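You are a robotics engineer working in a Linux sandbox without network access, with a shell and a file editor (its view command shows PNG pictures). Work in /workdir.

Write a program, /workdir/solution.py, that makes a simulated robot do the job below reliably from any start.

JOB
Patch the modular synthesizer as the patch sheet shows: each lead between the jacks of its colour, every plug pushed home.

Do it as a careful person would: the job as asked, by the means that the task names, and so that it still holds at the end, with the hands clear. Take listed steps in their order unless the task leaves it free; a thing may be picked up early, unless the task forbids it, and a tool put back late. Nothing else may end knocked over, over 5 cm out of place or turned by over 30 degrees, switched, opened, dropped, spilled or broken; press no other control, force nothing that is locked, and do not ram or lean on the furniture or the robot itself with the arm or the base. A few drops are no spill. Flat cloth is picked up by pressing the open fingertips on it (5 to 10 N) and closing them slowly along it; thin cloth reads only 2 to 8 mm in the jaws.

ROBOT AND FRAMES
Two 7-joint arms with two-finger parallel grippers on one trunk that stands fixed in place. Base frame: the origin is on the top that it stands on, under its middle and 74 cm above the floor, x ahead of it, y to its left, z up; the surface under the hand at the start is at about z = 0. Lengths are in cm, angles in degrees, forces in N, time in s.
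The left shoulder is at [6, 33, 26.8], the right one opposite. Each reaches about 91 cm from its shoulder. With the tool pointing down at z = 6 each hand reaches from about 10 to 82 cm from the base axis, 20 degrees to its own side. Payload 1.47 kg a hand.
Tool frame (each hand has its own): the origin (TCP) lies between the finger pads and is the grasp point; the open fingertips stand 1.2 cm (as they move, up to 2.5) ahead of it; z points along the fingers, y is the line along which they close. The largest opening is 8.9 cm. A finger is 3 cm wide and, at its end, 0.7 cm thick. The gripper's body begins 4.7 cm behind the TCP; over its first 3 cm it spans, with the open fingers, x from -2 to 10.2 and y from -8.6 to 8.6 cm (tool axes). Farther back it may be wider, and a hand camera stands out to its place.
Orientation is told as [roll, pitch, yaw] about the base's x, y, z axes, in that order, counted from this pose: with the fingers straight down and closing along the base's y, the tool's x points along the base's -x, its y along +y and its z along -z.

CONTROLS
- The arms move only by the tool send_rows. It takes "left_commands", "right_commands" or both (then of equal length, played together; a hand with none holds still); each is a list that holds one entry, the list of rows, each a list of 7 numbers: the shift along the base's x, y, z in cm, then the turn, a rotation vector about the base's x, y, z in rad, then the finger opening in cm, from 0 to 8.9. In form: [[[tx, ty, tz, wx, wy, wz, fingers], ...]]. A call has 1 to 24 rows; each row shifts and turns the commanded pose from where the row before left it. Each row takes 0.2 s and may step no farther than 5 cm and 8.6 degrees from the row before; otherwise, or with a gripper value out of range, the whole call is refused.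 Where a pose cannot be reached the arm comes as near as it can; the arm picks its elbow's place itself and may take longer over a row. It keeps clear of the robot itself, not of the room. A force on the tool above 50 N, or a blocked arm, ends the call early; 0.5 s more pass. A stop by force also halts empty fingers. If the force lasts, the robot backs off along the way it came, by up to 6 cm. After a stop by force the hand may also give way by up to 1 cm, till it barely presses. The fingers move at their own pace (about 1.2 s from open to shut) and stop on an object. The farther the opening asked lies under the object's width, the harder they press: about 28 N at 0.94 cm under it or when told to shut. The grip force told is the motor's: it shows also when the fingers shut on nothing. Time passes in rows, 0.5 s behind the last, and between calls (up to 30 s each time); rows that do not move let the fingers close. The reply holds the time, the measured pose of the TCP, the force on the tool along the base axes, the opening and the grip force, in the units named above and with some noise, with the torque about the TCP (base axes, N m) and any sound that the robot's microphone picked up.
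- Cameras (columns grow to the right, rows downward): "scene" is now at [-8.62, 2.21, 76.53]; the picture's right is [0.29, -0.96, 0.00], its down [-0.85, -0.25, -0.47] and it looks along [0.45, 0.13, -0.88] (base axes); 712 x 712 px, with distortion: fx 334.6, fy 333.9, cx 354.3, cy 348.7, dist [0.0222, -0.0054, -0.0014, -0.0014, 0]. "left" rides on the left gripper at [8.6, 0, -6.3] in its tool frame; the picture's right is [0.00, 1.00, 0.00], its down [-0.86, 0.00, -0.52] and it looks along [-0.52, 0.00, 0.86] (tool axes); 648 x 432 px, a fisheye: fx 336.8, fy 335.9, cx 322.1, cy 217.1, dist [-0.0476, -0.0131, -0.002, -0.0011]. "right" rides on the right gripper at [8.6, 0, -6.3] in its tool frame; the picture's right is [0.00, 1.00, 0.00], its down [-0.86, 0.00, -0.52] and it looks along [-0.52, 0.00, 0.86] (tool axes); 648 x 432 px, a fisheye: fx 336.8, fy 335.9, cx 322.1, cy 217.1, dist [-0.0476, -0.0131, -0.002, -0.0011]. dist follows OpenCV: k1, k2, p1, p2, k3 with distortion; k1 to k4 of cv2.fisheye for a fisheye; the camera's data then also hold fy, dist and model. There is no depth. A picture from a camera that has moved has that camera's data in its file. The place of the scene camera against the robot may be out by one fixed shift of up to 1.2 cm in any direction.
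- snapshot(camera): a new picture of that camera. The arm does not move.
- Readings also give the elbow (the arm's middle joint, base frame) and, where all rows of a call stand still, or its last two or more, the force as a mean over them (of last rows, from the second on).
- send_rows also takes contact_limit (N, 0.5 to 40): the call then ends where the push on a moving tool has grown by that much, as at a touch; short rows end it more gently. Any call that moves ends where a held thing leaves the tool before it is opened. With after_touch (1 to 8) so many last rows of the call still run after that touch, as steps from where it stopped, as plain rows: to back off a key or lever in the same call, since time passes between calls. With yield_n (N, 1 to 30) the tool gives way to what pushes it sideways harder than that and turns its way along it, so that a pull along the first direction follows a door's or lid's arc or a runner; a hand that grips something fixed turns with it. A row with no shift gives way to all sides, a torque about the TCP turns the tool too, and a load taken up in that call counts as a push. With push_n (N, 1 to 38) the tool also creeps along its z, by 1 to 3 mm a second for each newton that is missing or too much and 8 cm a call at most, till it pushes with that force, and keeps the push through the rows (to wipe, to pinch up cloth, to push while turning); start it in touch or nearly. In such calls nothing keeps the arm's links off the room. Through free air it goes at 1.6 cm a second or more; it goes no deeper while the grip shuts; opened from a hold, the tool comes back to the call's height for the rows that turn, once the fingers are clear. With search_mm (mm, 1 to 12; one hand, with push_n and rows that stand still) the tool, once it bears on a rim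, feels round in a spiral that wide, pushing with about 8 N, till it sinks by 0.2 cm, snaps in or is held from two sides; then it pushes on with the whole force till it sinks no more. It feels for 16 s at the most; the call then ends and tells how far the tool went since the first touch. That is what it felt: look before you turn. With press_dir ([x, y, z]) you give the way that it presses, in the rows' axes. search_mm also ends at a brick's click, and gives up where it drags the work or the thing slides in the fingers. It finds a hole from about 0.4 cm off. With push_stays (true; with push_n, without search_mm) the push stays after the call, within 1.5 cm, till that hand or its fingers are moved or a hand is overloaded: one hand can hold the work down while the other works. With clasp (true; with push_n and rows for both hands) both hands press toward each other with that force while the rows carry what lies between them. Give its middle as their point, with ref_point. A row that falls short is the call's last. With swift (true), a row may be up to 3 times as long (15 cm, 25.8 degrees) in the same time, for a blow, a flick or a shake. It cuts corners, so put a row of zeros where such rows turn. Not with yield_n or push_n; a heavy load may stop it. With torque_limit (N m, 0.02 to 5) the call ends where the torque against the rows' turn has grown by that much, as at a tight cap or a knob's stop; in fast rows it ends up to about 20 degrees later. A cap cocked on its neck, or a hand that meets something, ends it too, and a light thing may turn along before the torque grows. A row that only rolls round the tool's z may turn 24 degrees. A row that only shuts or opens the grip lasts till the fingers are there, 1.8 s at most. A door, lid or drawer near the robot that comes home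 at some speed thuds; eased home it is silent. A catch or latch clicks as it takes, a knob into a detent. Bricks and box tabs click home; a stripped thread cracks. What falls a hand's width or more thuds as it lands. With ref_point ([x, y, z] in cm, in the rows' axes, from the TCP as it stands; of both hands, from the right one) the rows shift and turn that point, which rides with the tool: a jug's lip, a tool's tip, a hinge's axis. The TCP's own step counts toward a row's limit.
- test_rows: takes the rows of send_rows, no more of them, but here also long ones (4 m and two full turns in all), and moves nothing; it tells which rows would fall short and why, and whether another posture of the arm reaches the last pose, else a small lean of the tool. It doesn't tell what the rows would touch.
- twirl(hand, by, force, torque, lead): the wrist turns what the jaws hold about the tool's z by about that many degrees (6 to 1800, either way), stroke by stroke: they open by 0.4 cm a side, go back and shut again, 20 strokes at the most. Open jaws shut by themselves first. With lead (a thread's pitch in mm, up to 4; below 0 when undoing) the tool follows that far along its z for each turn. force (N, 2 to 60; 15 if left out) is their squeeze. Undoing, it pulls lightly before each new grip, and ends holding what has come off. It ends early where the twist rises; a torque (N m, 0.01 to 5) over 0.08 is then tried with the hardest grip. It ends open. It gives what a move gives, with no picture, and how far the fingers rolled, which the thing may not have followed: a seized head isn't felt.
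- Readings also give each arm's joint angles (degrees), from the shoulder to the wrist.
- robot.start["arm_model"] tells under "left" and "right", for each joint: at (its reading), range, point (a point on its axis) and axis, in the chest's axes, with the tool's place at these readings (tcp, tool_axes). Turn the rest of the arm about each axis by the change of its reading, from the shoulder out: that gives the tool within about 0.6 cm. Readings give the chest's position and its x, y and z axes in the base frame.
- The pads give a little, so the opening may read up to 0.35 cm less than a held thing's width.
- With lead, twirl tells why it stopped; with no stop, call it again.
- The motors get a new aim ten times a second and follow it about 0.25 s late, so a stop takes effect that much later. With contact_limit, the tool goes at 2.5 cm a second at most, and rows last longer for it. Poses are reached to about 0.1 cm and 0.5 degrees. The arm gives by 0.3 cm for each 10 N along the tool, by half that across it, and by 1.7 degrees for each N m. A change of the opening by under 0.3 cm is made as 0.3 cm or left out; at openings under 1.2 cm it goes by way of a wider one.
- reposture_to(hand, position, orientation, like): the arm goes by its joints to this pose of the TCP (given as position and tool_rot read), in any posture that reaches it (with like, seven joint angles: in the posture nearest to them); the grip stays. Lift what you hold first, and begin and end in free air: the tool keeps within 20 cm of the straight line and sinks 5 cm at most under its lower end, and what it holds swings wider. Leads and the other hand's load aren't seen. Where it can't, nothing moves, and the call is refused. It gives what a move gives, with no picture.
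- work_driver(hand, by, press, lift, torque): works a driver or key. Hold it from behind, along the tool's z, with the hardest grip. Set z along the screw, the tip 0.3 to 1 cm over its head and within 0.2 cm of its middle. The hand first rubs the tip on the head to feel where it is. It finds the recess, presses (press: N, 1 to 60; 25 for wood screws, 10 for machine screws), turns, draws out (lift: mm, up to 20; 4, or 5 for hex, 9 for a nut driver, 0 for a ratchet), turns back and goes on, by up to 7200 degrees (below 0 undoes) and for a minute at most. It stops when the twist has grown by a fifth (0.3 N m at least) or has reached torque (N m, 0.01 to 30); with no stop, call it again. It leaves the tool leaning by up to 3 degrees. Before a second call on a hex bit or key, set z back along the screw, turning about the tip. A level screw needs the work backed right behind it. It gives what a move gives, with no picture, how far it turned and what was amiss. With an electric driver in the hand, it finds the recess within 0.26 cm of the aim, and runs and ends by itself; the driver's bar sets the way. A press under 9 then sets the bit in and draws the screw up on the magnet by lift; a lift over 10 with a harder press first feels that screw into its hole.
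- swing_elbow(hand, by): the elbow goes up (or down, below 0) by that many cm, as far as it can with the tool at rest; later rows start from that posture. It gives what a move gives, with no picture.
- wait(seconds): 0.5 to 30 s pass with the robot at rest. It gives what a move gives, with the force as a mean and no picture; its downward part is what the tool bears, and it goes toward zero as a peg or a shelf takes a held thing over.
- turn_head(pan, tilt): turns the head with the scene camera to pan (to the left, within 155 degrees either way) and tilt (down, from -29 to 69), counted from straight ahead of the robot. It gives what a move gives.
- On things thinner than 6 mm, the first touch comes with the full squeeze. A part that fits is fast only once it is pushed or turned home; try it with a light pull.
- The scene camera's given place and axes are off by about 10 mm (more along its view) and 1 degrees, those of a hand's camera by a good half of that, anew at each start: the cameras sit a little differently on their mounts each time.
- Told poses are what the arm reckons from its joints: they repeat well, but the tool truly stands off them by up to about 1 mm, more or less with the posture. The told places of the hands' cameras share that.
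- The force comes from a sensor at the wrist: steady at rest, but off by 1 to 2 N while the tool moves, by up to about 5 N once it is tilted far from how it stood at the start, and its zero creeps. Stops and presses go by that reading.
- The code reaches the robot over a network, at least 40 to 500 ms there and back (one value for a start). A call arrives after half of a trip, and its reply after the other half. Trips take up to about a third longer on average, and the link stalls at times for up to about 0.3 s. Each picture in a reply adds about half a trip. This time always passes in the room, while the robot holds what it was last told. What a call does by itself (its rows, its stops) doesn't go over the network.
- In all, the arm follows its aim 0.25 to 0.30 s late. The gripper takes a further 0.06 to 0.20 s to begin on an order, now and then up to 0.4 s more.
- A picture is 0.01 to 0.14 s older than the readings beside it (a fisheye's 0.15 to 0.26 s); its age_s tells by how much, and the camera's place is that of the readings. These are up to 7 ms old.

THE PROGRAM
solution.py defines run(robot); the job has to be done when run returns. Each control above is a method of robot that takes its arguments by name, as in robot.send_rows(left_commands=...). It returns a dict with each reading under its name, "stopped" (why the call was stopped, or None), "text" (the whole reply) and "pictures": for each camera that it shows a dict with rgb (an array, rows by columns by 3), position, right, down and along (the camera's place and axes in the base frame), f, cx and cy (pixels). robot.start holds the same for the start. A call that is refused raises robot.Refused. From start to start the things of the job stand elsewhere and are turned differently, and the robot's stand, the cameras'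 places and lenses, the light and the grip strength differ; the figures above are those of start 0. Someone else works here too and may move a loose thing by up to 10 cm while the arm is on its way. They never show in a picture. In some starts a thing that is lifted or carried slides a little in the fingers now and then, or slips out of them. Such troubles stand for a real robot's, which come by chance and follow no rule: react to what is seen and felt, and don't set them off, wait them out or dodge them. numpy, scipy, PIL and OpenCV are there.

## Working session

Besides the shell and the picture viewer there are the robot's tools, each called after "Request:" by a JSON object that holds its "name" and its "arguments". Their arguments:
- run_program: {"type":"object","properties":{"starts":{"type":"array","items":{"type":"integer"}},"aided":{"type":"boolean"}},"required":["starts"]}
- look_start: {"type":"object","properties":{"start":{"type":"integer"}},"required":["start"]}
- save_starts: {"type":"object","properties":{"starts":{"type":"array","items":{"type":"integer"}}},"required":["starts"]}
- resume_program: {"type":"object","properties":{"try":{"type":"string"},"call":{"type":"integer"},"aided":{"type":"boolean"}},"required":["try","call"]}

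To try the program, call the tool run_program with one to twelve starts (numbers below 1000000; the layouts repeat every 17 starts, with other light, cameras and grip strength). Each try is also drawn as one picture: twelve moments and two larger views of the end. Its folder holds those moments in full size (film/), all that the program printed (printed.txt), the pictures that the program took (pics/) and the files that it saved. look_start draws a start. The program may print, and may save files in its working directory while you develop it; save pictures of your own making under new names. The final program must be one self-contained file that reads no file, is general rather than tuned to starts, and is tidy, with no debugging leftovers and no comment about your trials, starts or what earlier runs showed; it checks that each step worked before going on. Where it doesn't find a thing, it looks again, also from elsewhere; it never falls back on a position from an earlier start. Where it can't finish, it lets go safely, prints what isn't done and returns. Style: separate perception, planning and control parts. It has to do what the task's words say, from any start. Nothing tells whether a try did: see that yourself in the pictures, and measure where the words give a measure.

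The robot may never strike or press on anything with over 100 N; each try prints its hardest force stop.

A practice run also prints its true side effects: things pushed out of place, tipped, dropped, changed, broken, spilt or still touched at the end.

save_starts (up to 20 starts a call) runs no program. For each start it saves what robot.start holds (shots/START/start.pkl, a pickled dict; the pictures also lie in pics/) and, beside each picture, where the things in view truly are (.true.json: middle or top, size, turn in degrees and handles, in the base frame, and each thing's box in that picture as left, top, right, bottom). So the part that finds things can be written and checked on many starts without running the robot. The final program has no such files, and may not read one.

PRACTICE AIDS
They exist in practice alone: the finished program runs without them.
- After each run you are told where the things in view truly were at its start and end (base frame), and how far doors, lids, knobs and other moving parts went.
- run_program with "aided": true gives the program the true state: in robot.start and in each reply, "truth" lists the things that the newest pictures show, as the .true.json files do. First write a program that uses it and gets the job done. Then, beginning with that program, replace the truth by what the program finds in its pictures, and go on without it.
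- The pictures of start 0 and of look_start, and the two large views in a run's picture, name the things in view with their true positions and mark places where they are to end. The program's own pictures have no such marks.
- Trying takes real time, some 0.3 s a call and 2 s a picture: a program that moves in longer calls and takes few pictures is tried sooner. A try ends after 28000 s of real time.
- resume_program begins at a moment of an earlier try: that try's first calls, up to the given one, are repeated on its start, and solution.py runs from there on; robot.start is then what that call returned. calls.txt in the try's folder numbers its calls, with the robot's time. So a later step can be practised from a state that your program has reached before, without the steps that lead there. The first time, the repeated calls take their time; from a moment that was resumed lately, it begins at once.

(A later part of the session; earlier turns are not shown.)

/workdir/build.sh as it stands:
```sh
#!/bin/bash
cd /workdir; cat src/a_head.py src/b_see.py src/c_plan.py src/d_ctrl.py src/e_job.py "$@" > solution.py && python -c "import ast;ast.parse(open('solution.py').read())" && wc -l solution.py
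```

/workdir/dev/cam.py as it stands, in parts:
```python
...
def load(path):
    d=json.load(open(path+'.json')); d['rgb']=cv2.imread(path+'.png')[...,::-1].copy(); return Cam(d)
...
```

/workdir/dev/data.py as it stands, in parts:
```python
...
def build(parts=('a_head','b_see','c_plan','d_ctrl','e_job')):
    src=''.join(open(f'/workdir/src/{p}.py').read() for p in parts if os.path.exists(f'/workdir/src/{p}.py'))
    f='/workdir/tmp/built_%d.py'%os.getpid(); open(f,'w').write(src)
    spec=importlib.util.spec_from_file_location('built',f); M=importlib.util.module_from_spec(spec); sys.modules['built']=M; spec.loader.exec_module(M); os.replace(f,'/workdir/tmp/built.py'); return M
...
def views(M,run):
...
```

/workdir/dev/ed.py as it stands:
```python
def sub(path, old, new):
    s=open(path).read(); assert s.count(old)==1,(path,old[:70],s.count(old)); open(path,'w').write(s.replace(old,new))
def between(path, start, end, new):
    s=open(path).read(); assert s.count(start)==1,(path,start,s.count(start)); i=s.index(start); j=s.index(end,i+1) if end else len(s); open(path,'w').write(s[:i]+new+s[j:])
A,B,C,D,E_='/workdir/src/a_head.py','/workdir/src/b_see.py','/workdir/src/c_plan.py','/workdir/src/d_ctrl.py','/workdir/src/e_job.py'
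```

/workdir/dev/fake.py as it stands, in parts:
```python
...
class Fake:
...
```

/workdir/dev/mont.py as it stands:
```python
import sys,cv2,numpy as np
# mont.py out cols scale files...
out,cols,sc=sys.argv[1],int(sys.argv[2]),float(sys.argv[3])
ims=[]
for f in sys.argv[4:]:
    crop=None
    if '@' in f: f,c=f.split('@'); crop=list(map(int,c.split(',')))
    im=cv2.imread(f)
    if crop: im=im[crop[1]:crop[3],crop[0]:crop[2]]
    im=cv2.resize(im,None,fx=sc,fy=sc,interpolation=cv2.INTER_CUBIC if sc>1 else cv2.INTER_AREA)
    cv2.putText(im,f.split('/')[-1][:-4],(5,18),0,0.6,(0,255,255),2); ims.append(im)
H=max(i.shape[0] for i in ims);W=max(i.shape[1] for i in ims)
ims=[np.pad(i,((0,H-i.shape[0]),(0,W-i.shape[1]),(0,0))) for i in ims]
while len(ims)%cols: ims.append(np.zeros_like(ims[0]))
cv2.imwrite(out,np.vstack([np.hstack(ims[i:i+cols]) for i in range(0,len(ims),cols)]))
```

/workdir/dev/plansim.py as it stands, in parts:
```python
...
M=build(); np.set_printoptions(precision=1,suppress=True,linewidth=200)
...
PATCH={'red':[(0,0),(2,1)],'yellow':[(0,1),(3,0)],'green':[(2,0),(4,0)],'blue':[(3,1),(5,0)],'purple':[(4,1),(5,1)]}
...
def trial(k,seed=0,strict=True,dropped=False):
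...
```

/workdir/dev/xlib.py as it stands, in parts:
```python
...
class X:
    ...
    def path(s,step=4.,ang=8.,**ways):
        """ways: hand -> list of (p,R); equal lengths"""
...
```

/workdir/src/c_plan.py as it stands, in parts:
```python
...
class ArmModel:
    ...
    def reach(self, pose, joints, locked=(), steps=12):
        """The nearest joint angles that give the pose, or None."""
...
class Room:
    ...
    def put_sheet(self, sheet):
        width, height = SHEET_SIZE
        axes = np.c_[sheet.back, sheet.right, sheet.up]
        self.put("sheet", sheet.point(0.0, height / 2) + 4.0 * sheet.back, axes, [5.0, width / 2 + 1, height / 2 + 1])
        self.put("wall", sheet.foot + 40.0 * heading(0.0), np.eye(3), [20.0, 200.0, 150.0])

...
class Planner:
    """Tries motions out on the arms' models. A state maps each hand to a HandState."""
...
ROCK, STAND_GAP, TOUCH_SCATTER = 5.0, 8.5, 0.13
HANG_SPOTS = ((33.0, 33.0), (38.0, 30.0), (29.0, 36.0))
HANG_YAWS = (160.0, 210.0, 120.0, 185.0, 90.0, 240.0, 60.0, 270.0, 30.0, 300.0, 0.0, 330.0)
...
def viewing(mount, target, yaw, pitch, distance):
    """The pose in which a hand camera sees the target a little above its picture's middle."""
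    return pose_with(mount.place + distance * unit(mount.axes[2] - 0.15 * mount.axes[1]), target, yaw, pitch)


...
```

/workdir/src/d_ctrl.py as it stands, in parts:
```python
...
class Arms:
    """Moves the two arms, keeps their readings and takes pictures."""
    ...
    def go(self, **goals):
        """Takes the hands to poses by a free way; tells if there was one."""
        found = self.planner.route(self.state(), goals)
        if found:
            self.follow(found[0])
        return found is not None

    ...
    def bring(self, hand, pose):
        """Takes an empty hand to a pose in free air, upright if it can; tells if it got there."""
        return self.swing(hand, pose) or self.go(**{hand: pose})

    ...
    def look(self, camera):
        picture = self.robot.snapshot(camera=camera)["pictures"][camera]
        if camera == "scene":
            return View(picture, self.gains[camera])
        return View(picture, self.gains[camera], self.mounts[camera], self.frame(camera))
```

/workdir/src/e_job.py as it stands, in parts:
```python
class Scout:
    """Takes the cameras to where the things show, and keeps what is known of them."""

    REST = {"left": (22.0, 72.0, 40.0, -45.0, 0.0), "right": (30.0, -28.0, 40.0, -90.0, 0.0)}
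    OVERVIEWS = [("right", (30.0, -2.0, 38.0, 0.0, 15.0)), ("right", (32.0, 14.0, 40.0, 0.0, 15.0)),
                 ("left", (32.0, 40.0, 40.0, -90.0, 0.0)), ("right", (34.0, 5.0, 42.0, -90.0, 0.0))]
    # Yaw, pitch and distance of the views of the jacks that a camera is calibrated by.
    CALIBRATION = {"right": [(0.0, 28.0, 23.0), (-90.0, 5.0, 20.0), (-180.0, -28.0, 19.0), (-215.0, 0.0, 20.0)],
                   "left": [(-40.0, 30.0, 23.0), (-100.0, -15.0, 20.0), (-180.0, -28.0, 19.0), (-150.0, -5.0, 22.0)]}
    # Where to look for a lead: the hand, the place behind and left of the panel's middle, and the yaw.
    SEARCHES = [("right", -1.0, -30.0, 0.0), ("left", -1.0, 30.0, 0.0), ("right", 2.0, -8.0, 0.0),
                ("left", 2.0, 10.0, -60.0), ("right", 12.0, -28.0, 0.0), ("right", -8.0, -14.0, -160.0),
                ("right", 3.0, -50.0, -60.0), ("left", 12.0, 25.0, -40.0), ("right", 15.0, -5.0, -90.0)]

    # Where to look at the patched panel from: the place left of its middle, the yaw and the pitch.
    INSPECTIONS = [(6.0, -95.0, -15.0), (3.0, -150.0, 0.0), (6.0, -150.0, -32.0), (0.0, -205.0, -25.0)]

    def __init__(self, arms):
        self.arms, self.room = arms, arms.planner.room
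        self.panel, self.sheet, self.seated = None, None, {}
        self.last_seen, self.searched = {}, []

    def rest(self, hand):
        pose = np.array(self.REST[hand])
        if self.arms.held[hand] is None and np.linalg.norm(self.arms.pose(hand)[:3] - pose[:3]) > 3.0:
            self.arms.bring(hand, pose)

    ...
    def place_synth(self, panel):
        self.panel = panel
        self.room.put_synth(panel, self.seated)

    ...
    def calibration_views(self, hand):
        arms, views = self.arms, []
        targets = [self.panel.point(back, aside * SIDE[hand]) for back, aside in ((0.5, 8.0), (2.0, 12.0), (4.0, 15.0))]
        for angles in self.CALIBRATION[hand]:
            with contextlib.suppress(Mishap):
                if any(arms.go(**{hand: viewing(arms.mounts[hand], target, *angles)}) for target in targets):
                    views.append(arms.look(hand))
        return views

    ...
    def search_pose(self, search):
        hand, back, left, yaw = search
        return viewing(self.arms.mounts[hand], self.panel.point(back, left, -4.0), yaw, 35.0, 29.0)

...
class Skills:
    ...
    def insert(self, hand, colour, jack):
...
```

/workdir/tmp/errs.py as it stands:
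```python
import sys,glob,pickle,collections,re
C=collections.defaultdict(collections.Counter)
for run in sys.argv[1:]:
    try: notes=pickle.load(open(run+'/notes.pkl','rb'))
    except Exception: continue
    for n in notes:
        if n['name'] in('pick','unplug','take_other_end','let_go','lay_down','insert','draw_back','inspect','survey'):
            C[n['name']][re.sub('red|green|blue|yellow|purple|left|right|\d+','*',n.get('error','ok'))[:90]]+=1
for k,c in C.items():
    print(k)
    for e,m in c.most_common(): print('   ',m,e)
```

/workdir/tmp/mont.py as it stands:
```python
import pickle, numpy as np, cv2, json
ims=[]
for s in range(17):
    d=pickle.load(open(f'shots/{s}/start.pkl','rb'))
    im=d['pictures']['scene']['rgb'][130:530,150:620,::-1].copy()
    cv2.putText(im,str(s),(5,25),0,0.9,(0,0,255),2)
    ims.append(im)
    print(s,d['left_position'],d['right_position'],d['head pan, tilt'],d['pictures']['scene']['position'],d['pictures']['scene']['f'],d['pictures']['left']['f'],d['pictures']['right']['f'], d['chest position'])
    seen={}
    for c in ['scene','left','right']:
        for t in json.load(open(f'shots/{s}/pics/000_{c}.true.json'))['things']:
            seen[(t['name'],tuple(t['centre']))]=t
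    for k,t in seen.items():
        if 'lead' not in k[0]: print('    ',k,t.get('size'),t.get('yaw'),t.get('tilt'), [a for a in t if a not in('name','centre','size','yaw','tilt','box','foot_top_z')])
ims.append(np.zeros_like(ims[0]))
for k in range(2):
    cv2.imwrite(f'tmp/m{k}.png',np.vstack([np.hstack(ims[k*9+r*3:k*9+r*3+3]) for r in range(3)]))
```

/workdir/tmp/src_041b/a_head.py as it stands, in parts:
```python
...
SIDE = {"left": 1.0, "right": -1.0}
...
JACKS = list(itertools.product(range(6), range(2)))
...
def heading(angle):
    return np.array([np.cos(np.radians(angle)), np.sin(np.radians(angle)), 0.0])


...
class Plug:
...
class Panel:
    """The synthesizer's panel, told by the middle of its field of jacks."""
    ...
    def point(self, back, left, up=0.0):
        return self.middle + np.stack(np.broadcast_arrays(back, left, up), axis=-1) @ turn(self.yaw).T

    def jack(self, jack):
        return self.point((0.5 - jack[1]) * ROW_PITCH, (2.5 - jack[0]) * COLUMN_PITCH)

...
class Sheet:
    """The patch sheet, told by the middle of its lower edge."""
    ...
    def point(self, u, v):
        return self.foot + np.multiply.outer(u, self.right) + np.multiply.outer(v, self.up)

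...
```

View /workdir/runs/042_start166/film.png

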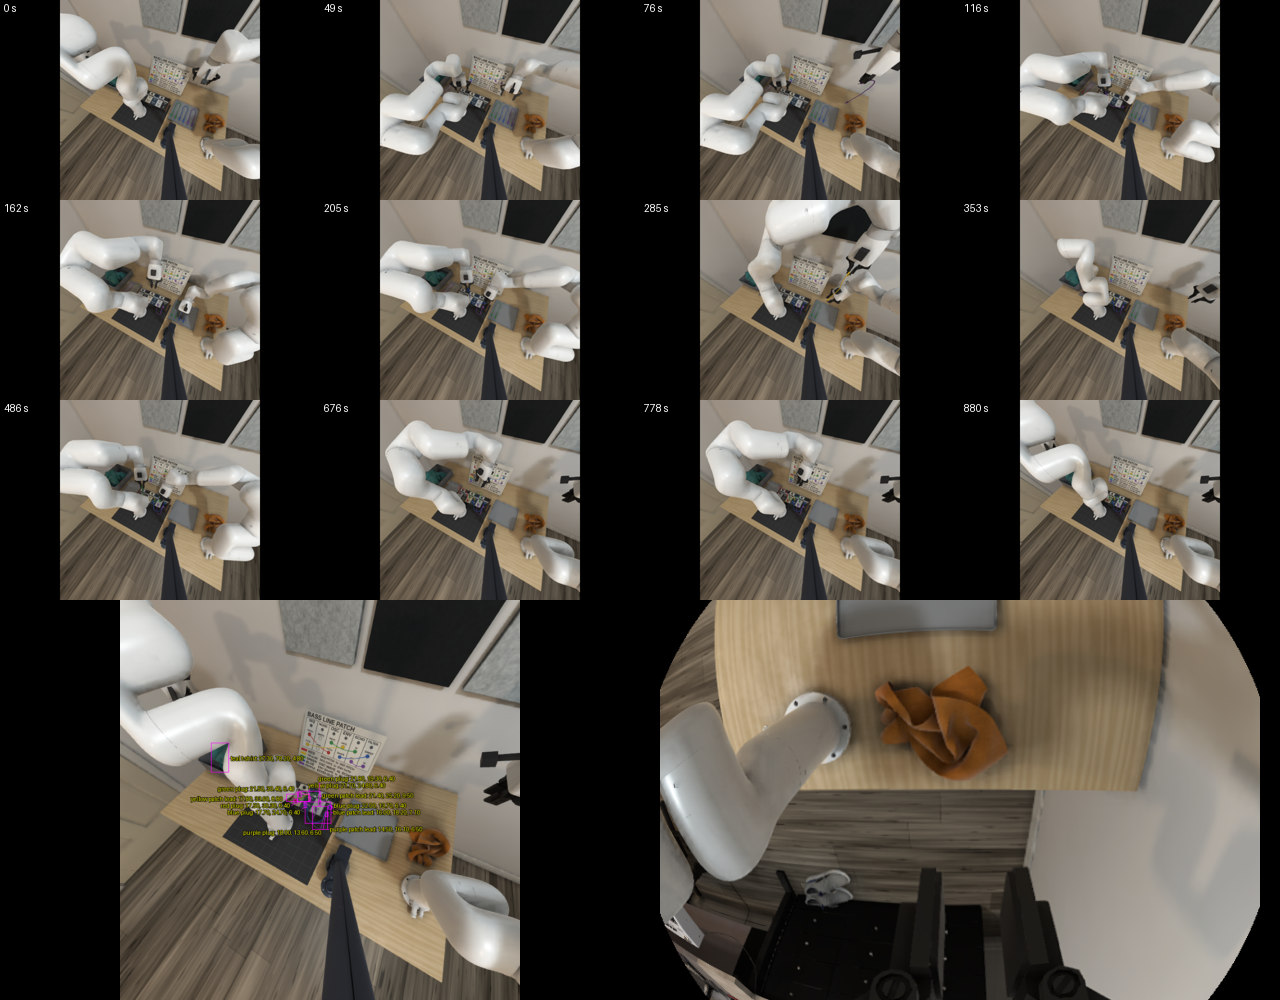

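```bash
cd /workdir; python dev/notes.py runs/042_start166 300 450 | cut -c1-220 | grep -v -E "stands_in|modules_agree|view_from|place_synth|follow_panel" | head -60; ls runs/042_start166/pics | tail -30
```

```text
304 306 t529+3 withdraw (,left,(2,0)) -> None
306 319 t532+15 inspect () -> ({'red': 6.5, 'yellow': 8.2, 'green': 8.1, 'blue': 14.1, 'purple': 18.3},(red,yellow,green,blue,purple))
319 319 t548+0 find_panel () -> Pa[19.55 27.47  5.3 ]2.0
319 319 t548+0 find_panel () -> Pa[19.55 27.47  5.3 ]2.0
319 319 t548+0 find_panel () -> Pa[19.55 27.47  5.3 ]2.0
319 319 t548+0 find_panel () -> Pa[19.17 38.26  5.3 ]2.0
319 320 t548+0 drawing_plan (,green) -> (left,3.20,([  14.03   21.01   15.1  -233.85  -25.  ]),([  12.28   23.4     8.76 -233.85  -25.  ],[  18.93   20.27   18.27 -247.59  -25.  ],[  24.9    20.43   18.27 -257.89  -25.  
320 327 t548+43 draw_back (,green) -> None
325 327 t583+8 leave_cable (,left) -> None
327 339 t591+13 inspect () -> ({'red': 6.4, 'yellow': 8.4, 'green': 15.2, 'blue': 14.1, 'purple': 18.3},(red,yellow,green,blue,purple))
339 339 t604+0 find_panel () -> Pa[19.55 27.47  5.3 ]2.0
339 339 t604+0 find_panel () -> Pa[19.55 27.47  5.3 ]2.0
339 339 t604+0 find_panel () -> Pa[19.55 27.47  5.3 ]2.0
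339 339 t604+0 find_panel () -> Pa[19.17 38.26  5.3 ]2.0
339 340 t604+0 drawing_plan (,red) -> (left,3.20,([  15.35   42.88   22.25 -149.36  -25.  ]),([  12.8    41.38   15.91 -149.36  -25.  ],[  19.15   42.51   16.58 -132.77  -25.  ],[  23.61   41.1    16.58 -120.33  -25.  ],
340 346 t604+39 draw_back (,red) -> None
344 346 t635+8 leave_cable (,left) -> None
346 358 t643+12 inspect () -> ({'red': 11.8, 'yellow': 8.4, 'green': 15.2, 'blue': 13.9, 'purple': 18.2},(red,yellow,green,blue,purple))
358 358 t655+0 find_panel () -> Pa[19.55 27.47  5.3 ]2.0
358 358 t655+0 find_panel () -> Pa[19.55 27.47  5.3 ]2.0
358 358 t655+0 find_panel () -> Pa[19.55 27.47  5.3 ]2.0
358 358 t655+0 find_panel () -> Pa[19.17 38.26  5.3 ]2.0
358 359 t655+0 drawing_plan (,yellow) -> (left,3.20,([  20.93   27.36   15.2  -275.89  -10.  ]),([  21.05   28.57    8.3  -275.89  -10.  ],[  20.33   24.02   14.25 -267.41  -10.  ],[  23.     24.74   14.25 -261.05  -10. 
359 364 t655+36 draw_back (,yellow) -> Mishap('the left hand did not get the yellow cable by itself')
362 364 t682+9 leave_cable (,left) -> None
364 376 t691+14 inspect () -> ({'red': 11.8, 'yellow': 8.4, 'green': 15.1, 'blue': 14.0, 'purple': 18.3},(red,yellow,green,blue,purple))
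376 376 t705+0 find_panel () -> Pa[19.55 27.47  5.3 ]2.0
376 376 t705+0 find_panel () -> Pa[19.55 27.47  5.3 ]2.0
376 376 t705+0 find_panel () -> Pa[19.55 27.47  5.3 ]2.0
376 376 t705+0 find_panel () -> Pa[19.17 38.26  5.3 ]2.0
376 378 t705+0 drawing_plan (,yellow) -> (left,3.20,([  21.75   26.8    14.99 -254.82  -10.  ]),([  21.43   27.98    8.1  -254.82  -10.  ],[  20.59   23.29   13.68 -254.78  -10.  ],[  23.23   24.01   13.68 -254.75  -10. 
378 386 t705+42 draw_back (,yellow) -> Mishap('the left hand did not get the yellow cable by itself')
381 386 t733+14 leave_cable (,left) -> None
386 398 t747+13 inspect () -> ({'red': 11.8, 'yellow': 7.8, 'green': 12.3, 'blue': 14.0, 'purple': 18.1},(red,yellow,green,blue,purple))
398 398 t760+0 find_panel () -> Pa[19.55 27.47  5.3 ]2.0
398 398 t760+0 find_panel () -> Pa[19.55 27.47  5.3 ]2.0
398 398 t760+0 find_panel () -> Pa[19.55 27.47  5.3 ]2.0
398 398 t760+0 find_panel () -> Pa[19.17 38.26  5.3 ]2.0
398 402 t760+0 drawing_plan (,yellow) -> (left,3.20,([  17.63   43.05   14.53 -129.21  -40.  ]),([  14.79   39.57    9.17 -129.21  -40.  ],[  16.27   42.49   13.33 -107.48  -40.  ],[ 18.45  43.28  13.33 -91.18 -40.  ],[ 
402 408 t760+36 draw_back (,yellow) -> Mishap("stopped in row 6 (left hand): the force on the tool changed by as much as was asked; the commanded pose now lies on the row's line, as far along as the tool got")
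406 408 t787+9 leave_cable (,left) -> None
408 420 t796+12 inspect () -> ({'red': 9.9, 'yellow': 8.3, 'green': 12.4, 'blue': 14.1, 'purple': 18.0},(red,yellow,green,blue,purple))
420 420 t808+0 find_panel () -> Pa[19.55 27.47  5.3 ]2.0
420 420 t808+0 find_panel () -> Pa[19.55 27.47  5.3 ]2.0
420 420 t808+0 find_panel () -> Pa[19.55 27.47  5.3 ]2.0
420 420 t808+0 find_panel () -> Pa[19.17 38.26  5.3 ]2.0
420 427 t808+0 drawing_plan (,yellow) -> (left,3.20,([  17.82   42.82   16.12 -135.61  -40.  ]),([  14.61   39.67   10.76 -135.61  -40.  ],[  16.26   41.39   13.42 -111.25  -40.  ],[ 18.11  41.96  13.42 -92.98 -40.  ],[ 
427 433 t808+39 draw_back (,yellow) -> Mishap("stopped in row 5 (left hand): the force on the tool changed by as much as was asked; the commanded pose now lies on the row's line, as far along as the tool got")
431 433 t838+8 leave_cable (,left) -> None
433 445 t847+12 inspect () -> ({'red': 9.6, 'yellow': 9.6, 'green': 12.4, 'blue': 14.0, 'purple': 18.0},(red,yellow,green,blue,purple))
445 445 t859+0 find_panel () -> Pa[19.55 27.47  5.3 ]2.0
445 445 t859+0 find_panel () -> Pa[19.55 27.47  5.3 ]2.0
445 445 t859+0 find_panel () -> Pa[19.55 27.47  5.3 ]2.0
445 445 t859+0 find_panel () -> Pa[19.17 38.26  5.3 ]2.0
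418_left.json
418_left.png
421_left.json
421_left.png
424_left.json
424_left.png
438_left.json
438_left.png
441_left.json
441_left.png
444_left.json
444_left.png
447_left.json
447_left.png
461_left.json
461_left.png
464_left.json
464_left.png
467_left.json
467_left.png
470_left.json
470_left.png
487_left.json
487_left.png
490_left.json
490_left.png
493_left.json
493_left.png
496_left.json
496_left.png
```

```bash
cd /workdir && ls runs/042_start171/pics/*.png | tail -2; python dev/mont.py tmp/m.png 2 1.0 runs/042_start166/pics/487_left.png runs/042_start166/pics/493_left.png $(ls runs/042_start171/pics/*.png | tail -4 | sed -n '1p;3p'); python dev/notes.py runs/042_start171 300 450 | cut -c1-200 | grep -E "inspect|draw_back"; python dev/notes.py runs/042_start159 290 450 | cut -c1-200 | grep -E "inspect|draw_back";python dev/notes.py runs/042_start160 290 450 | cut -c1-200 | grep -E "inspect|draw_back"; python -W ignore tmp/errs.py runs/042* | tail -15
```

```text
runs/042_start171/pics/417_left.png
runs/042_start171/pics/420_left.png
300 313 t503+15 inspect () -> ({'red': 10.8, 'yellow': 7.2, 'green': 7.0, 'blue': 9.0, 'purple': 13.5},(red,yellow,green,blue))
314 321 t518+40 draw_back (,green) -> None
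321 333 t559+12 inspect () -> ({'red': 10.9, 'yellow': 7.4, 'green': 14.5, 'blue': 9.2, 'purple': 13.6},(red,yellow,green,blue,purple))
334 339 t571+33 draw_back (,yellow) -> Mishap('the left hand did not get the yellow cable by itself')
339 351 t604+11 inspect () -> ({'red': 11.3, 'yellow': 7.2, 'green': 14.5, 'blue': 9.1, 'purple': 13.6},(red,yellow,green,blue,purple))
355 363 t615+39 draw_back (,yellow) -> Mishap("stopped in row 9 (left hand): the force on the tool changed by as much as was asked; the commanded pose now lies on the row's line, as far along as the t
363 375 t654+11 inspect () -> ({'red': 11.2, 'yellow': 9.8, 'green': 14.5, 'blue': 9.2, 'purple': 13.7},(red,yellow,green,blue,purple))
307 320 t525+16 inspect () -> ({'red': 7.9, 'yellow': 8.7, 'green': 7.2, 'blue': 11.3, 'purple': 15.6},(red,yellow,green,blue))
321 328 t540+41 draw_back (,green) -> None
328 340 t582+13 inspect () -> ({'red': 7.7, 'yellow': 8.7, 'green': 15.0, 'blue': 11.4, 'purple': 15.3},(red,yellow,green,blue))
341 348 t594+43 draw_back (,red) -> None
348 360 t637+12 inspect () -> ({'red': 10.9, 'yellow': 8.5, 'green': 15.0, 'blue': 11.5, 'purple': 15.3},(red,yellow,green,blue))
295 308 t490+15 inspect () -> ({'red': 8.3, 'yellow': 9.5, 'green': 10.8, 'blue': 16.3, 'purple': 20.5},(red,yellow,green,blue))
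309 316 t505+40 draw_back (,red) -> None
316 328 t545+12 inspect () -> ({'red': 13.9, 'yellow': 9.1, 'green': 10.8, 'blue': 16.2, 'purple': 20.7},(red,yellow,green,blue))
survey
    12 ok
pick
    60 ok
take_other_end
    60 ok
insert
    120 ok
inspect
    24 ok
draw_back
    6 ok
    3 Mishap('the * hand did not get the * cable by itself')
    3 Mishap("stopped in row * (* hand): the force on the tool changed by as much as was asked; 
```

View /workdir/tmp/m.png

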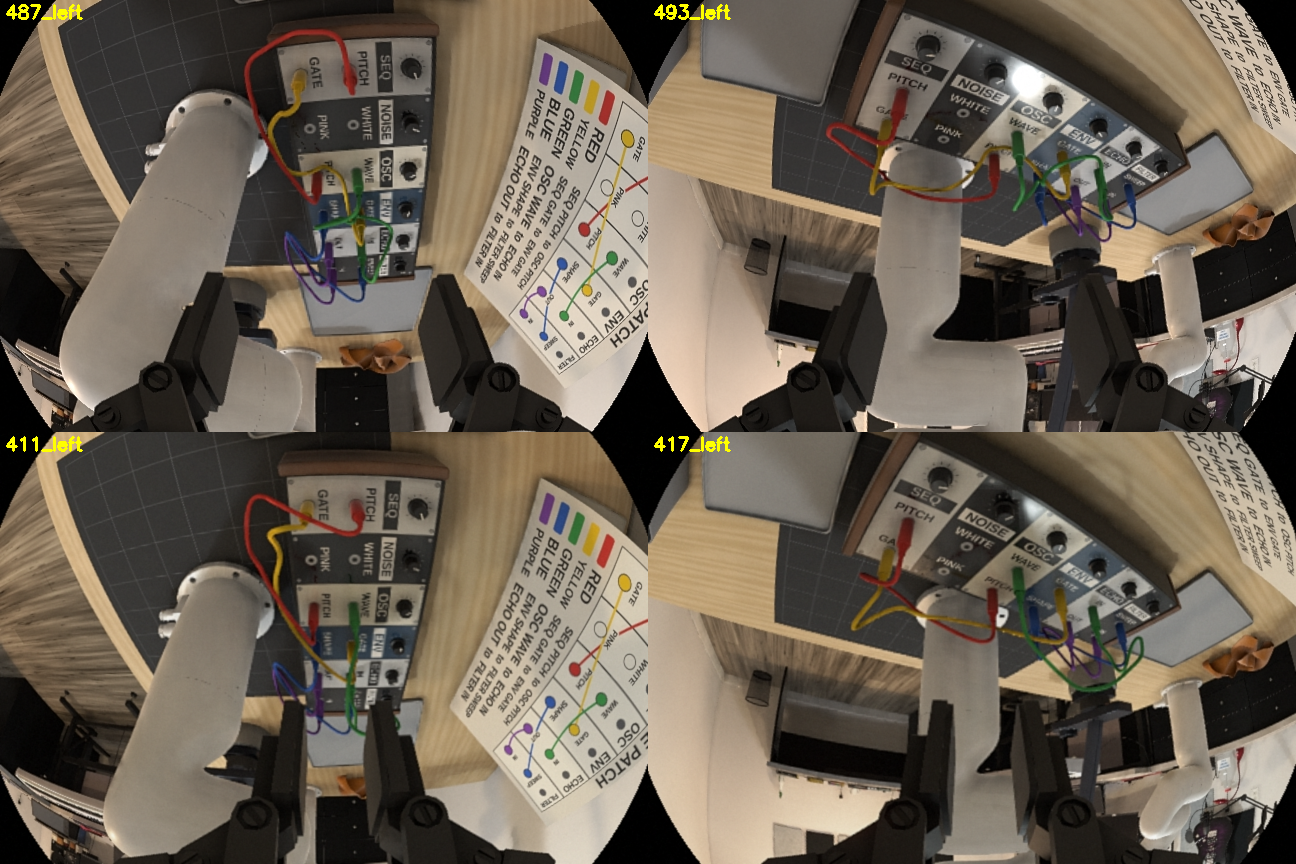

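```bash
cd /workdir && cat dev/plansim.py; nproc; ls shots | head -30
```

```text
"""Runs the job on a kinematic stand-in with perfect perception, to check the planning."""
import sys,time,pickle,glob,json; sys.path.insert(0,'/workdir/dev')
from data import *
from fake import Fake
M=build(); np.set_printoptions(precision=1,suppress=True,linewidth=200)
LAY=[(20.7,57.5,19.4,-1.9),(16.6,67.4,14.6,7.5),(15.6,67.5,12.7,8.2),(27.8,62.5,25.7,3.5),(15.7,57.5,15.1,-1.6),(15.7,62.5,15.7,3.5),(17.2,67.4,15.7,8.5),(19.8,62.5,20.7,3.5),(20.7,62.5,20.7,3.5),(25.7,62.5,26.1,2.4),(25.7,67.5,25.7,8.5),(20.9,67.3,20.2,7.8),(20.7,57.5,21.4,-2.2),(15.7,62.5,15.7,3.5),(20.6,67.5,20.6,8.5),(20.6,62.5,21.3,2.4),(20.7,62.5,22.5,2.5)]
PATCH={'red':[(0,0),(2,1)],'yellow':[(0,1),(3,0)],'green':[(2,0),(4,0)],'blue':[(3,1),(5,0)],'purple':[(4,1),(5,1)]}
class W(Fake):
    def send_rows(s,**kw):
        h=[h for h in M.HANDS if h+'_commands' in kw][0]; rows=kw[h+'_commands'][0]; stop=None
        if 'contact_limit' in kw:
            for r in rows:
                now=Fake.send_rows(s,**{h+'_commands':[[r]]}); s.t-=0.75; p,R=frame(now,h)
                if min((p+R@c)[2] for c in(M.HEEL,M.TOE))<(5.35 if s.scout.panel.carries(p+R@M.HEEL) and not s.arms.held[h] else 0.55): stop='touch'; break
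                if s.arms.held[h]:
                    tip=s.arms.held[h].in_base(p,R).tip; hole=min(np.linalg.norm((s.scout.panel.jack(j)-tip)[:2]) for j in M.JACKS)<0.3
                    if tip[2]<(4.9 if hole else 5.38): stop='touch'; break
            s.t+=0.75
        else: now=Fake.send_rows(s,**kw)
        for g in M.HANDS:
            if g+'_commands' in kw: now[g+'_gripper_width']=max(1.13,kw[g+'_commands'][0][-1][6])
            now[g+'_ft_force']=[0,0,0]
        now['stopped']=stop
        if s.arms.held[h] and s.arms.plug(h).tip[2]<3.95 and abs(s.arms.plug(h).way[2])>0.9: now['text']='heard: snap'
        s.q.append((now['left_joint angles'],now['right_joint angles']))
        return now
_LG,_PK=M.Skills.let_go,M.Skills.pick
def trial(k,seed=0,strict=True,dropped=False):
    rng=np.random.default_rng(k+100*seed); lx,ly,rx,ry=LAY[k]
    st=pickle.load(open(f'/workdir/shots/{k}/start.pkl','rb')); f=W(M,st); f.q=[]
    panel=M.Panel([max(17.5,min(lx,rx)+3.5+rng.uniform(-1.5,2)),ly-35.5+rng.uniform(-1,1),5.3],rng.uniform(-6,6))
    sheet=M.Sheet([panel.middle[0]+2.6+rng.uniform(17,22),panel.middle[1]+rng.uniform(-8,0),0],rng.uniform(-5,5))
    P=lambda x,y:M.Plug([x-1.1,y,1.05],-M.heading(rng.uniform(-6,6)))
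    lying={'red':[P(lx,ly),P(lx,ly-4)],'yellow':[P(lx,ly-8),P(lx,ly-12)],'green':[P(rx,ry),P(rx,ry-4)],'blue':[P(rx,ry-8),P(rx,ry-12)],'purple':[P(rx,ry-16),P(rx,ry-20)]}
    patch=PATCH
    if dropped:
        patch={c:PATCH[c] for c in rng.permutation(list(PATCH))[:1]}
        for c in patch:
            while True:
                a=panel.point(rng.uniform(-4,14),rng.uniform(-40,30)); b=a+rng.uniform(5,20)*M.heading(rng.uniform(0,360))
                if min(np.linalg.norm(q[:2]-[6,33]) for q in(a,b))>12 and min(a[0],b[0])>12: break
            lying[c]=[M.Plug([*q[:2],5.85 if panel.carries(q) else 1.05],M.heading(rng.uniform(0,360))) for q in(a,b)]
            print('  dropped',c,[(q.front,round(M.bearing(q.way))) for q in lying[c]])
    M.find_panel=lambda v:panel; M.fit_panel=lambda v,p,m,jacks,least:(panel,m); M.find_sheet=lambda v,p:sheet; M.read_patch=lambda v,s:patch
    M.neutral_gain=lambda v,p:np.ones(3)
    M.find_lying=lambda v,c,m,h,p,s:[q for q in lying[c] if np.abs(q.front-m)[:2].max()<h and c not in f.scout.seated.values()]
    def hanging(*a):
        h=max((h for h in M.HANDS if f.arms.held[h]),key=lambda h:f.arms.pose(h)[2]); p=f.arms.pose(h)
        if getattr(f,'kink',None) and f.kink[0]!=h:
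            way=np.sin(f.kink[1])*M.heading(p[3]+(128 if h=='left' else -155)+f.kink[2])-np.cos(f.kink[1])*M.UP
            return M.Plug(p[:3]+4.0*M.heading(p[3])-23*M.UP+5*way,way)
        return M.Plug(p[:3]+4.5*M.heading(p[3]+10)-30.4*M.UP,[0.05,0.03,-1])
    M.find_hanging=hanging; M.triangulate=hanging; M.barrel_ends=lambda *a:(0.,0.); M.modules_agree=lambda *a:True; M.stands_in=lambda *a:1.
    M.trace_cable=lambda v,c,t:(np.linspace(*t,31),False); M.refind_panel=lambda v,p:panel; M.is_empty=lambda *a:False
    init=M.Scout.__init__
    def let_go(self,hand): f.kink=(hand,np.radians(rng.uniform(25,50)),rng.uniform(-20,20)); _LG(self,hand)
    def pick(self,*a): f.kink=None; _PK(self,*a); print('   picked',[(h,round(g.slant)) for h,g in self.arms.held.items() if g]) if dropped else 0
    M.Skills.let_go,M.Skills.pick=let_go,pick
    def spy(self,arms): init(self,arms); f.scout=self; f.arms=arms
    M.Scout.__init__=spy; t=time.time(); M.print=lambda *a:(a[0]=='missing' or print('   ',*a),a[0]=='missing' or strict and (_ for _ in ()).throw(KeyboardInterrupt))
    try: M.run(f); res='ok'
    except KeyboardInterrupt: res='FAILED'
    except M.Mishap as e:
        import traceback; res='MISHAP %s %s'%(e,[x.name for x in traceback.extract_tb(e.__traceback__)][2:])
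    M.Scout.__init__=init
    print(k,panel.middle[:2],res,len(f.scout.seated),'t',round(f.t),'swings',getattr(f,'swings',0),'cpu',round(time.time()-t,1),flush=True)
    return f
if __name__=='__main__':
    if sys.argv[1]=='drop':
        for k in map(int,sys.argv[2:]): trial(k%17,k//17,False,True)
    else:
        for k in map(int,sys.argv[1:]): trial(k)
2
0
1
10
11
12
13
14
15
16
17
18
19
2
20
21
22
23
24
25
26
27
28
29
3
30
31
32
33
37
4
```

```bash
cd /workdir && ./build.sh >/dev/null && python - <<'E'
s=open('dev/plansim.py').read()
s=s.replace("def trial(k,seed=0,strict=True,dropped=False):","def trial(k,seed=0,strict=True,dropped=False,wide=0):")
s=s.replace("    patch=PATCH\n","""    patch=PATCH
    if wide:
        px,py=rng.uniform(17.5,36),rng.uniform(17,38); yaw=rng.uniform(-12,12)
        px=max(px,17.5+0.06*abs(yaw))
        panel=M.Panel([px,py,5.3],yaw)
        sheet=M.Sheet([px+2.6+rng.uniform(17,24),py+rng.uniform(-9,3),0],rng.uniform(-8,8))
        def group(x,y,a,n):
            return [[M.Plug(np.r_[x-1.1,y,1.05]-(8*i+4*j)*M.heading(a+90),-M.heading(a)) for j in range(2)] for i in range(n)]
        L=group(px-3.5+rng.uniform(-2,3),py+35.5+rng.uniform(-1,2),rng.uniform(-12,12),2); R=group(px-3.5+rng.uniform(-2,3),py-23.5+rng.uniform(-3,1),rng.uniform(-12,12),3)
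        lying=dict(zip(PATCH if wide==1 else rng.permutation(list(PATCH)),L+R))
        if wide==2:
            while True:
                js=[M.JACKS[i] for i in rng.permutation(12)[:10]]; patch={c:sorted(js[2*i:2*i+2]) for i,c in enumerate(PATCH)}
                if all(np.linalg.norm(panel.jack(a)-panel.jack(b))<18 for a,b in patch.values()): break
""")
s=s.replace("    print(k,panel.middle[:2],res","    print(k+17*seed,panel.middle[:2],round(panel.yaw),patch if wide==2 and len(f.scout.seated)<10 else '',res")
s=s.replace("    else:\n        for k in map(int,sys.argv[1:])","    elif sys.argv[1][:4]=='wide':\n        for k in map(int,sys.argv[2:]): trial(k%17,k//17,False,False,int(sys.argv[1][4]))\n    else:\n        for k in map(int,sys.argv[1:])")
open('dev/plansim.py','w').write(s)
E
export OMP_NUM_THREADS=1; timeout 560 python dev/plansim.py wide1 $(seq 0 44) > tmp/p1.txt 2>&1 & sleep 3; OMP_NUM_THREADS=1 timeout 555 python dev/plansim.py wide2 $(seq 50 85) > tmp/p2.txt 2>&1; wait; cat tmp/p1.txt | cut -c1-150; echo; cat tmp/p2.txt | cut -c1-260
```

```text
0 [33.5 28.4] -5  ok 10 t 445 swings 0 cpu 6.6
1 [20.  25.5] -7  ok 10 t 449 swings 1 cpu 10.9
2 [35.4 31.3] -3  ok 10 t 439 swings 0 cpu 7.9
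3 [22.8 30.6] 5  ok 10 t 445 swings 0 cpu 7.5
    Mishap: the right camera could not be calibrated
    Mishap: the right camera could not be calibrated
    Mishap: the right camera could not be calibrated
    Not done: no lead is patched.
4 [35.4 36.5] -8  ok 0 t 58 swings 0 cpu 5.8
5 [24.8 27.4] 4  ok 10 t 456 swings 1 cpu 10.4
6 [18.4 21.4] 8  ok 10 t 449 swings 2 cpu 15.5
    Mishap: the right camera could not be calibrated
    Mishap: the right camera could not be calibrated
    Mishap: the right camera could not be calibrated
    Not done: no lead is patched.
7 [35.9 33.6] 3  ok 0 t 57 swings 0 cpu 6.6
8 [22.2 29.4] 3  ok 10 t 445 swings 0 cpu 8.6
9 [23.3 31.8] -5  ok 10 t 451 swings 0 cpu 9.2
10 [20.2 32.7] -9  ok 10 t 452 swings 0 cpu 9.7
11 [29.9 27.8] 8  ok 10 t 445 swings 0 cpu 7.5
12 [26.2 36.5] -6  ok 10 t 448 swings 0 cpu 8.7
13 [27.1 19.5] 8  ok 10 t 450 swings 2 cpu 9.2
14 [21.7 30.7] 11  ok 10 t 460 swings 1 cpu 7.6
15 [24.7 21.9] 1  ok 10 t 450 swings 2 cpu 10.2
16 [29.8 20.4] -3  ok 10 t 450 swings 2 cpu 12.0
17 [35.9 27.5] 7  ok 10 t 447 swings 0 cpu 8.0
18 [24.7 24.4] 4  ok 10 t 454 swings 1 cpu 9.8
19 [34.6 20.4] 2  ok 10 t 450 swings 2 cpu 12.1
20 [22.2 18.2] 10  ok 10 t 453 swings 3 cpu 11.4
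21 [24.3 22.6] 7  ok 10 t 450 swings 2 cpu 11.1
22 [25.9 27.4] 2  ok 10 t 452 swings 0 cpu 8.1
23 [30.7 25.4] 0  ok 10 t 447 swings 1 cpu 8.4
24 [22.7 23.6] -10  ok 10 t 449 swings 1 cpu 6.7
25 [23.9 21.7] 5  ok 10 t 455 swings 2 cpu 10.8
26 [35.2 19.8] -1  ok 10 t 452 swings 3 cpu 11.9
27 [25.6 32. ] 5  ok 10 t 451 swings 0 cpu 8.6
28 [23.2 29.8] 6  ok 10 t 444 swings 0 cpu 8.1
29 [21. 34.] 12  ok 10 t 450 swings 0 cpu 8.9
30 [32.7 33.8] -7  ok 10 t 450 swings 0 cpu 9.2
31 [32.8 18.7] 11  ok 10 t 457 swings 2 cpu 10.2
32 [29.1 34.9] 9  ok 10 t 442 swings 0 cpu 7.2
33 [35.  30.4] 3  ok 10 t 442 swings 0 cpu 6.6
34 [20.1 26.4] 0  ok 10 t 451 swings 1 cpu 11.2
35 [19.2 21.5] -6  ok 10 t 449 swings 1 cpu 11.3
36 [20.3 26.4] 10  ok 10 t 456 swings 1 cpu 11.6
    Mishap: no place was found to hold the lead up
    Mishap: no place was found to hold the lead up
    Mishap: no place was found to hold the lead up
    Mishap: no place was found to hold the lead up
    Mishap: no place was found to hold the lead up
    Mishap: no place was found to hold the lead up
    Mishap: no place was found to hold the lead up
    Mishap: no place was found to hold the lead up
    Mishap: no place was found to hold the lead up
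    Mishap: no place was found to hold the lead up
    Mishap: no place was found to hold the lead up
    Mishap: no place was found to hold the lead up
    Mishap: no place was found to hold the lead up
    Mishap: no place was found to hold the lead up
    Mishap: no place was found to hold the lead up
    Mishap: no place was found to hold the lead up
    Mishap: no place was found to hold the lead up
    Mishap: no place was found to hold the lead up
    Mishap: no place was found to hold the lead up
    Mishap: no place was found to hold the lead up
    Not done: the yellow lead is not patched.
    Not done: the red lead is not patched.
37 [26.5 17.6] 5  ok 6 t 547 swings 2 cpu 69.6
38 [27.4 20.7] 1  ok 10 t 450 swings 2 cpu 9.8
39 [25.6 22.2] 3  ok 10 t 455 swings 2 cpu 9.2
40 [32.6 28.8] -2  ok 10 t 449 swings 0 cpu 14.6
41 [18.  32.2] -9  ok 10 t 450 swings 0 cpu 9.6
42 [32.1 21.4] -10  ok 10 t 448 swings 2 cpu 9.4
43 [31.8 19.1] -11  ok 10 t 449 swings 1 cpu 11.6
44 [31.1 25.1] 12  ok 10 t 450 swings 0 cpu 8.3

50 [20.1 26. ] 0  ok 10 t 452 swings 1 cpu 10.3
51 [27.1 19.2] -12  ok 10 t 457 swings 3 cpu 15.7
52 [35.2 26.1] -7  ok 10 t 450 swings 1 cpu 10.3
53 [22.6 30.5] 10  ok 10 t 454 swings 0 cpu 26.1
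54 [22.1 22.5] 11  ok 10 t 459 swings 2 cpu 8.3
55 [21.7 31.2] -6  ok 10 t 449 swings 0 cpu 15.3
56 [25.  30.8] -8  ok 10 t 457 swings 0 cpu 9.7
57 [24.  24.5] -9  ok 10 t 451 swings 1 cpu 10.0
58 [27.9 31.3] 8  ok 10 t 447 swings 0 cpu 7.1
    Mishap: the right hand cannot get the yellow plug to its jack
    Mishap: the right hand cannot get the yellow plug to its jack
    Mishap: the right hand cannot get the yellow plug to its jack
    Mishap: the right hand cannot get at the free yellow plug
    Mishap: the right hand cannot get the yellow plug to its jack
    Mishap: the right hand cannot get the yellow plug to its jack
    Mishap: the right hand cannot get the yellow plug to its jack
    Mishap: the right hand cannot get the yellow plug to its jack
    Mishap: the right hand cannot get the yellow plug to its jack
    Mishap: the right hand cannot get the yellow plug to its jack
    Mishap: the right hand cannot get the yellow plug to its jack
    Mishap: the right hand cannot get the yellow plug to its jack
    Mishap: the right hand cannot get the yellow plug to its jack
    Mishap: the right hand cannot get at the free yellow plug
    Mishap: the right hand cannot get the yellow plug to its jack
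    Mishap: the right hand cannot get the yellow plug to its jack
    Mishap: the right hand cannot get the yellow plug to its jack
    Mishap: the right hand cannot get at the free yellow plug
    Mishap: the right hand cannot get the yellow plug to its jack
    Mishap: the right hand cannot get the yellow plug to its jack
    Mishap: the right hand cannot get the yellow plug to its jack
    Not done: the yellow lead is not patched.
59 [19.9 33.2] 8 {'red': [(2, 0), (3, 0)], 'yellow': [(0, 0), (0, 1)], 'green': [(1, 0), (1, 1)], 'blue': [(3, 1), (5, 1)], 'purple': [(2, 1), (4, 1)]} ok 8 t 716 swings 0 cpu 40.4
60 [27.9 21.3] -4  ok 10 t 454 swings 2 cpu 10.1
61 [34.9 18.6] -2  ok 10 t 464 swings 1 cpu 13.0
    Mishap: the right hand cannot get the purple plug to its jack
    Mishap: the right hand cannot get the purple plug to its jack
    Mishap: the right hand cannot get the purple plug to its jack
    Mishap: the right hand cannot get at the free purple plug
62 [18.5 36.2] 3  ok 10 t 494 swings 2 cpu 24.2
63 [22.9 26.1] 9  ok 10 t 461 swings 1 cpu 14.1
64 [22.9 28.2] 8  ok 10 t 454 swings 1 cpu 7.0
65 [27.4 34.7] 6  ok 10 t 458 swings 1 cpu 6.9
66 [32.9 34.9] -5  ok 10 t 448 swings 0 cpu 52.0
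67 [26.  19.1] -1  ok 10 t 459 swings 2 cpu 11.0
68 [35.7 19.6] -11  ok 10 t 463 swings 1 cpu 12.9
69 [26.8 27. ] -11  ok 10 t 457 swings 0 cpu 7.9
    Mishap: no place was found to hold the lead up
    Mishap: no place was found to hold the lead up
    Mishap: no place was found to hold the lead up
    Mishap: no place was found to hold the lead up
    Mishap: no place was found to hold the lead up
    Mishap: no place was found to hold the lead up
    Mishap: no place was found to hold the lead up
    Mishap: no place was found to hold the lead up
    Mishap: no place was found to hold the lead up
    Mishap: no place was found to hold the lead up
    Mishap: no place was found to hold the lead up
    Mishap: no place was found to hold the lead up
    Mishap: no place was found to hold the lead up
    Mishap: no place was found to hold the lead up
    Mishap: no place was found to hold the lead up
    Mishap: no place was found to hold the lead up
    Mishap: no place was found to hold the lead up
    Mishap: no place was found to hold the lead up
    Mishap: no place was found to hold the lead up
    Mishap: no place was found to hold the lead up
    Not done: the green lead is not patched.
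    Not done: the yellow lead is not patched.
70 [28.6 17.3] 4 {'red': [(4, 1), (5, 1)], 'yellow': [(2, 0), (2, 1)], 'green': [(0, 0), (3, 0)], 'blue': [(1, 0), (3, 1)], 'purple': [(1, 1), (4, 0)]} ok 6 t 540 swings 2 cpu 69.0
71 [21.5 29. ] 5  ok 10 t 451 swings 0 cpu 8.4
72 [25.1 20.9] -3  ok 10 t 464 swings 2 cpu 12.3
    Mishap: no place was found to hold the lead up
    Mishap: no place was found to hold the lead up
    Mishap: no place was found to hold the lead up
    Mishap: no place was found to hold the lead up
    Mishap: no place was found to hold the lead up
    Mishap: no place was found to hold the lead up
    Mishap: no place was found to hold the lead up
    Mishap: no place was found to hold the lead up
    Mishap: no place was found to hold the lead up
    Mishap: no place was found to hold the lead up
    Mishap: no place was found to hold the lead up
    Mishap: no place was found to hold the lead up
    Mishap: no place was found to hold the lead up
    Mishap: no place was found to hold the lead up
    Mishap: no place was found to hold the lead up
    Mishap: no place was found to hold the lead up
    Mishap: no place was found to hold the lead up
    Mishap: no place was found to hold the lead up
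    Mishap: no place was found to hold the lead up
    Mishap: no place was found to hold the lead up
    Mishap: the panel could not be looked over
    Not done: the green lead is not patched.
    Not done: the purple lead is not patched.
73 [23.1 17.7] -10 {'red': [(0, 0), (2, 1)], 'yellow': [(3, 0), (4, 1)], 'green': [(3, 1), (4, 0)], 'blue': [(5, 0), (5, 1)], 'purple': [(1, 0), (1, 1)]} ok 6 t 574 swings 4 cpu 67.6
74 [29.2 18.1] 9  ok 10 t 454 swings 2 cpu 12.4
75 [24.7 22.5] 10  ok 10 t 452 swings 2 cpu 9.1
76 [28.5 35.2] 12  ok 10 t 456 swings 0 cpu 14.4
77 [22.7 21.6] 7  ok 10 t 457 swings 1 cpu 10.6
78 [19.9 23.1] 9  ok 10 t 455 swings 2 cpu 10.4
```

```bash
cd /workdir && cat > tmp/cal.py <<'E'
import sys,pickle; sys.path.insert(0,'dev')
from data import *
from fake import Fake
M=build(); np.set_printoptions(precision=1,suppress=True)
st=pickle.load(open('shots/0/start.pkl','rb'))
opts={'right':[(0.0, 28.0, 23.0), (-90.0, 5.0, 20.0), (-180.0, -28.0, 19.0), (-215.0, 0.0, 20.0),(-140.,15.,22.),(-45.,28.,23.),(-150,5,22),(-120,20,22),(35,28,23)],
 'left':[(-40.0, 30.0, 23.0), (-100.0, -15.0, 20.0), (-180.0, -28.0, 19.0), (-150.0, -5.0, 22.0),(-70,10,22),(-210,-10,22),(0,30,23)]}
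for px,py,yaw in((35.4,36.5,-8),(35.9,33.6,3),(31,32,0),(38,38,0),(17.5,17,0),(17.5,38,0),(36,15,0)):
  for hand in M.HANDS:
    pl=M.Planner(st); f=Fake(M,st); arms=M.Arms(f,pl); sc=M.Scout(arms); sc.place_synth(M.Panel([px,py,5.3],yaw)); pl.room.put_sheet(M.Sheet([px+21,py-3,0],0))
    sc.rest('left'); arms.bring('right',np.r_[28.0,py-14,36,0,-30])
    if hand=='left': arms.bring('right',sc.search_pose(sc.SEARCHES[0]))
    targets=[sc.panel.point(back, aside * M.SIDE[hand]) for back, aside in ((0.5, 8.0), (2.0, 12.0), (4.0, 15.0))]
    res=[]
    for a in opts[hand]:
        r=next((i for i,t in enumerate(targets) if arms.go(**{hand:M.viewing(arms.mounts[hand],t,*a)})),None); res.append(r)
    print(px,py,hand,res)
E
OMP_NUM_THREADS=1 python tmp/cal.py
```

```text
35.4 36.5 left [0, 0, 0, 0, 0, 0, 0]
35.4 36.5 right [None, 0, None, 0, 0, 0, 0, 0, None]
35.9 33.6 left [0, 0, 0, 0, 0, 0, 0]
35.9 33.6 right [None, 0, None, 0, 0, 0, 0, 0, None]
31 32 left [0, 0, 0, 0, 0, 0, 0]
31 32 right [1, 0, 0, 0, 0, 0, 0, 0, None]
38 38 left [0, 0, 0, 0, 0, 0, 0]
38 38 right [None, 0, None, 1, 0, 0, 0, 0, None]
17.5 17 left [1, 2, 0, 0, 0, 0, 0]
17.5 17 right [0, 0, 0, 0, 0, 0, 0, 0, None]
17.5 38 left [0, 0, 0, 0, 0, 0, 0]
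17.5 38 right [1, None, 1, None, None, 1, None, 2, None]
36 15 left [0, 0, 0, 0, 0, 0, 0]
36 15 right [0, 0, 0, 0, 0, 0, 0, 0, None]
```

```bash
cd /workdir && cat > tmp/e43.py <<'E'
import sys; sys.path.insert(0,'dev')
from ed import *
sub(E_,'''    # Yaw, pitch and distance of the views of the jacks that a camera is calibrated by.
    CALIBRATION = {"right": [(0.0, 28.0, 23.0), (-90.0, 5.0, 20.0), (-180.0, -28.0, 19.0), (-215.0, 0.0, 20.0)],
                   "left": [(-40.0, 30.0, 23.0), (-100.0, -15.0, 20.0), (-180.0, -28.0, 19.0), (-150.0, -5.0, 22.0)]}
''','''    # Yaw, pitch and distance of views of the jacks; a camera is calibrated by the first four within reach.
    CALIBRATION = {"right": [(0.0, 28.0, 23.0), (-90.0, 5.0, 20.0), (-180.0, -28.0, 19.0), (-215.0, 0.0, 20.0),
                             (-140.0, 15.0, 22.0), (-45.0, 28.0, 23.0)],
                   "left": [(-40.0, 30.0, 23.0), (-100.0, -15.0, 20.0), (-180.0, -28.0, 19.0), (-150.0, -5.0, 22.0),
                            (-70.0, 10.0, 22.0)]}
''')
sub(E_,'''                if any(arms.go(**{hand: viewing(arms.mounts[hand], target, *angles)}) for target in targets):
                    views.append(arms.look(hand))
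''','''                poses = [viewing(arms.mounts[hand], target, *angles) for target in targets]
                if len(views) < 4 and any(arms.go(**{hand: pose}) for pose in poses):
                    views.append(arms.look(hand))
''')
sub(E_,'''(15.0, -5.0, -90.0)]

    # Where to look at the patched''' .replace('(15.0','15.0'),'''15.0, -5.0, -90.0)]
    # Where to look at the patched''')
sub(C,'''HANG_SPOTS = ((33.0, 33.0), (38.0, 30.0), (29.0, 36.0))''','''HANG_SPOTS = ((33.0, 33.0), (38.0, 30.0), (29.0, 36.0), (33.0, 26.0))''')
E
python tmp/e43.py && ./build.sh && export OMP_NUM_THREADS=1; timeout 500 python dev/plansim.py wide1 4 7 37 > tmp/p1.txt 2>&1 & sleep 3; OMP_NUM_THREADS=1 timeout 500 python dev/plansim.py wide2 70 73 > tmp/p2.txt 2>&1; wait; cat tmp/p1.txt tmp/p2.txt | uniq -c | cut -c1-200
```

```text
1978 solution.py
      1 4 [35.4 36.5] -8  ok 10 t 447 swings 0 cpu 7.0
      1 7 [35.9 33.6] 3  ok 10 t 447 swings 0 cpu 7.5
      1 37 [26.5 17.6] 5  ok 10 t 453 swings 2 cpu 8.8
      1 70 [28.6 17.3] 4  ok 10 t 452 swings 3 cpu 12.6
      1 73 [23.1 17.7] -10  ok 10 t 455 swings 2 cpu 10.8
```

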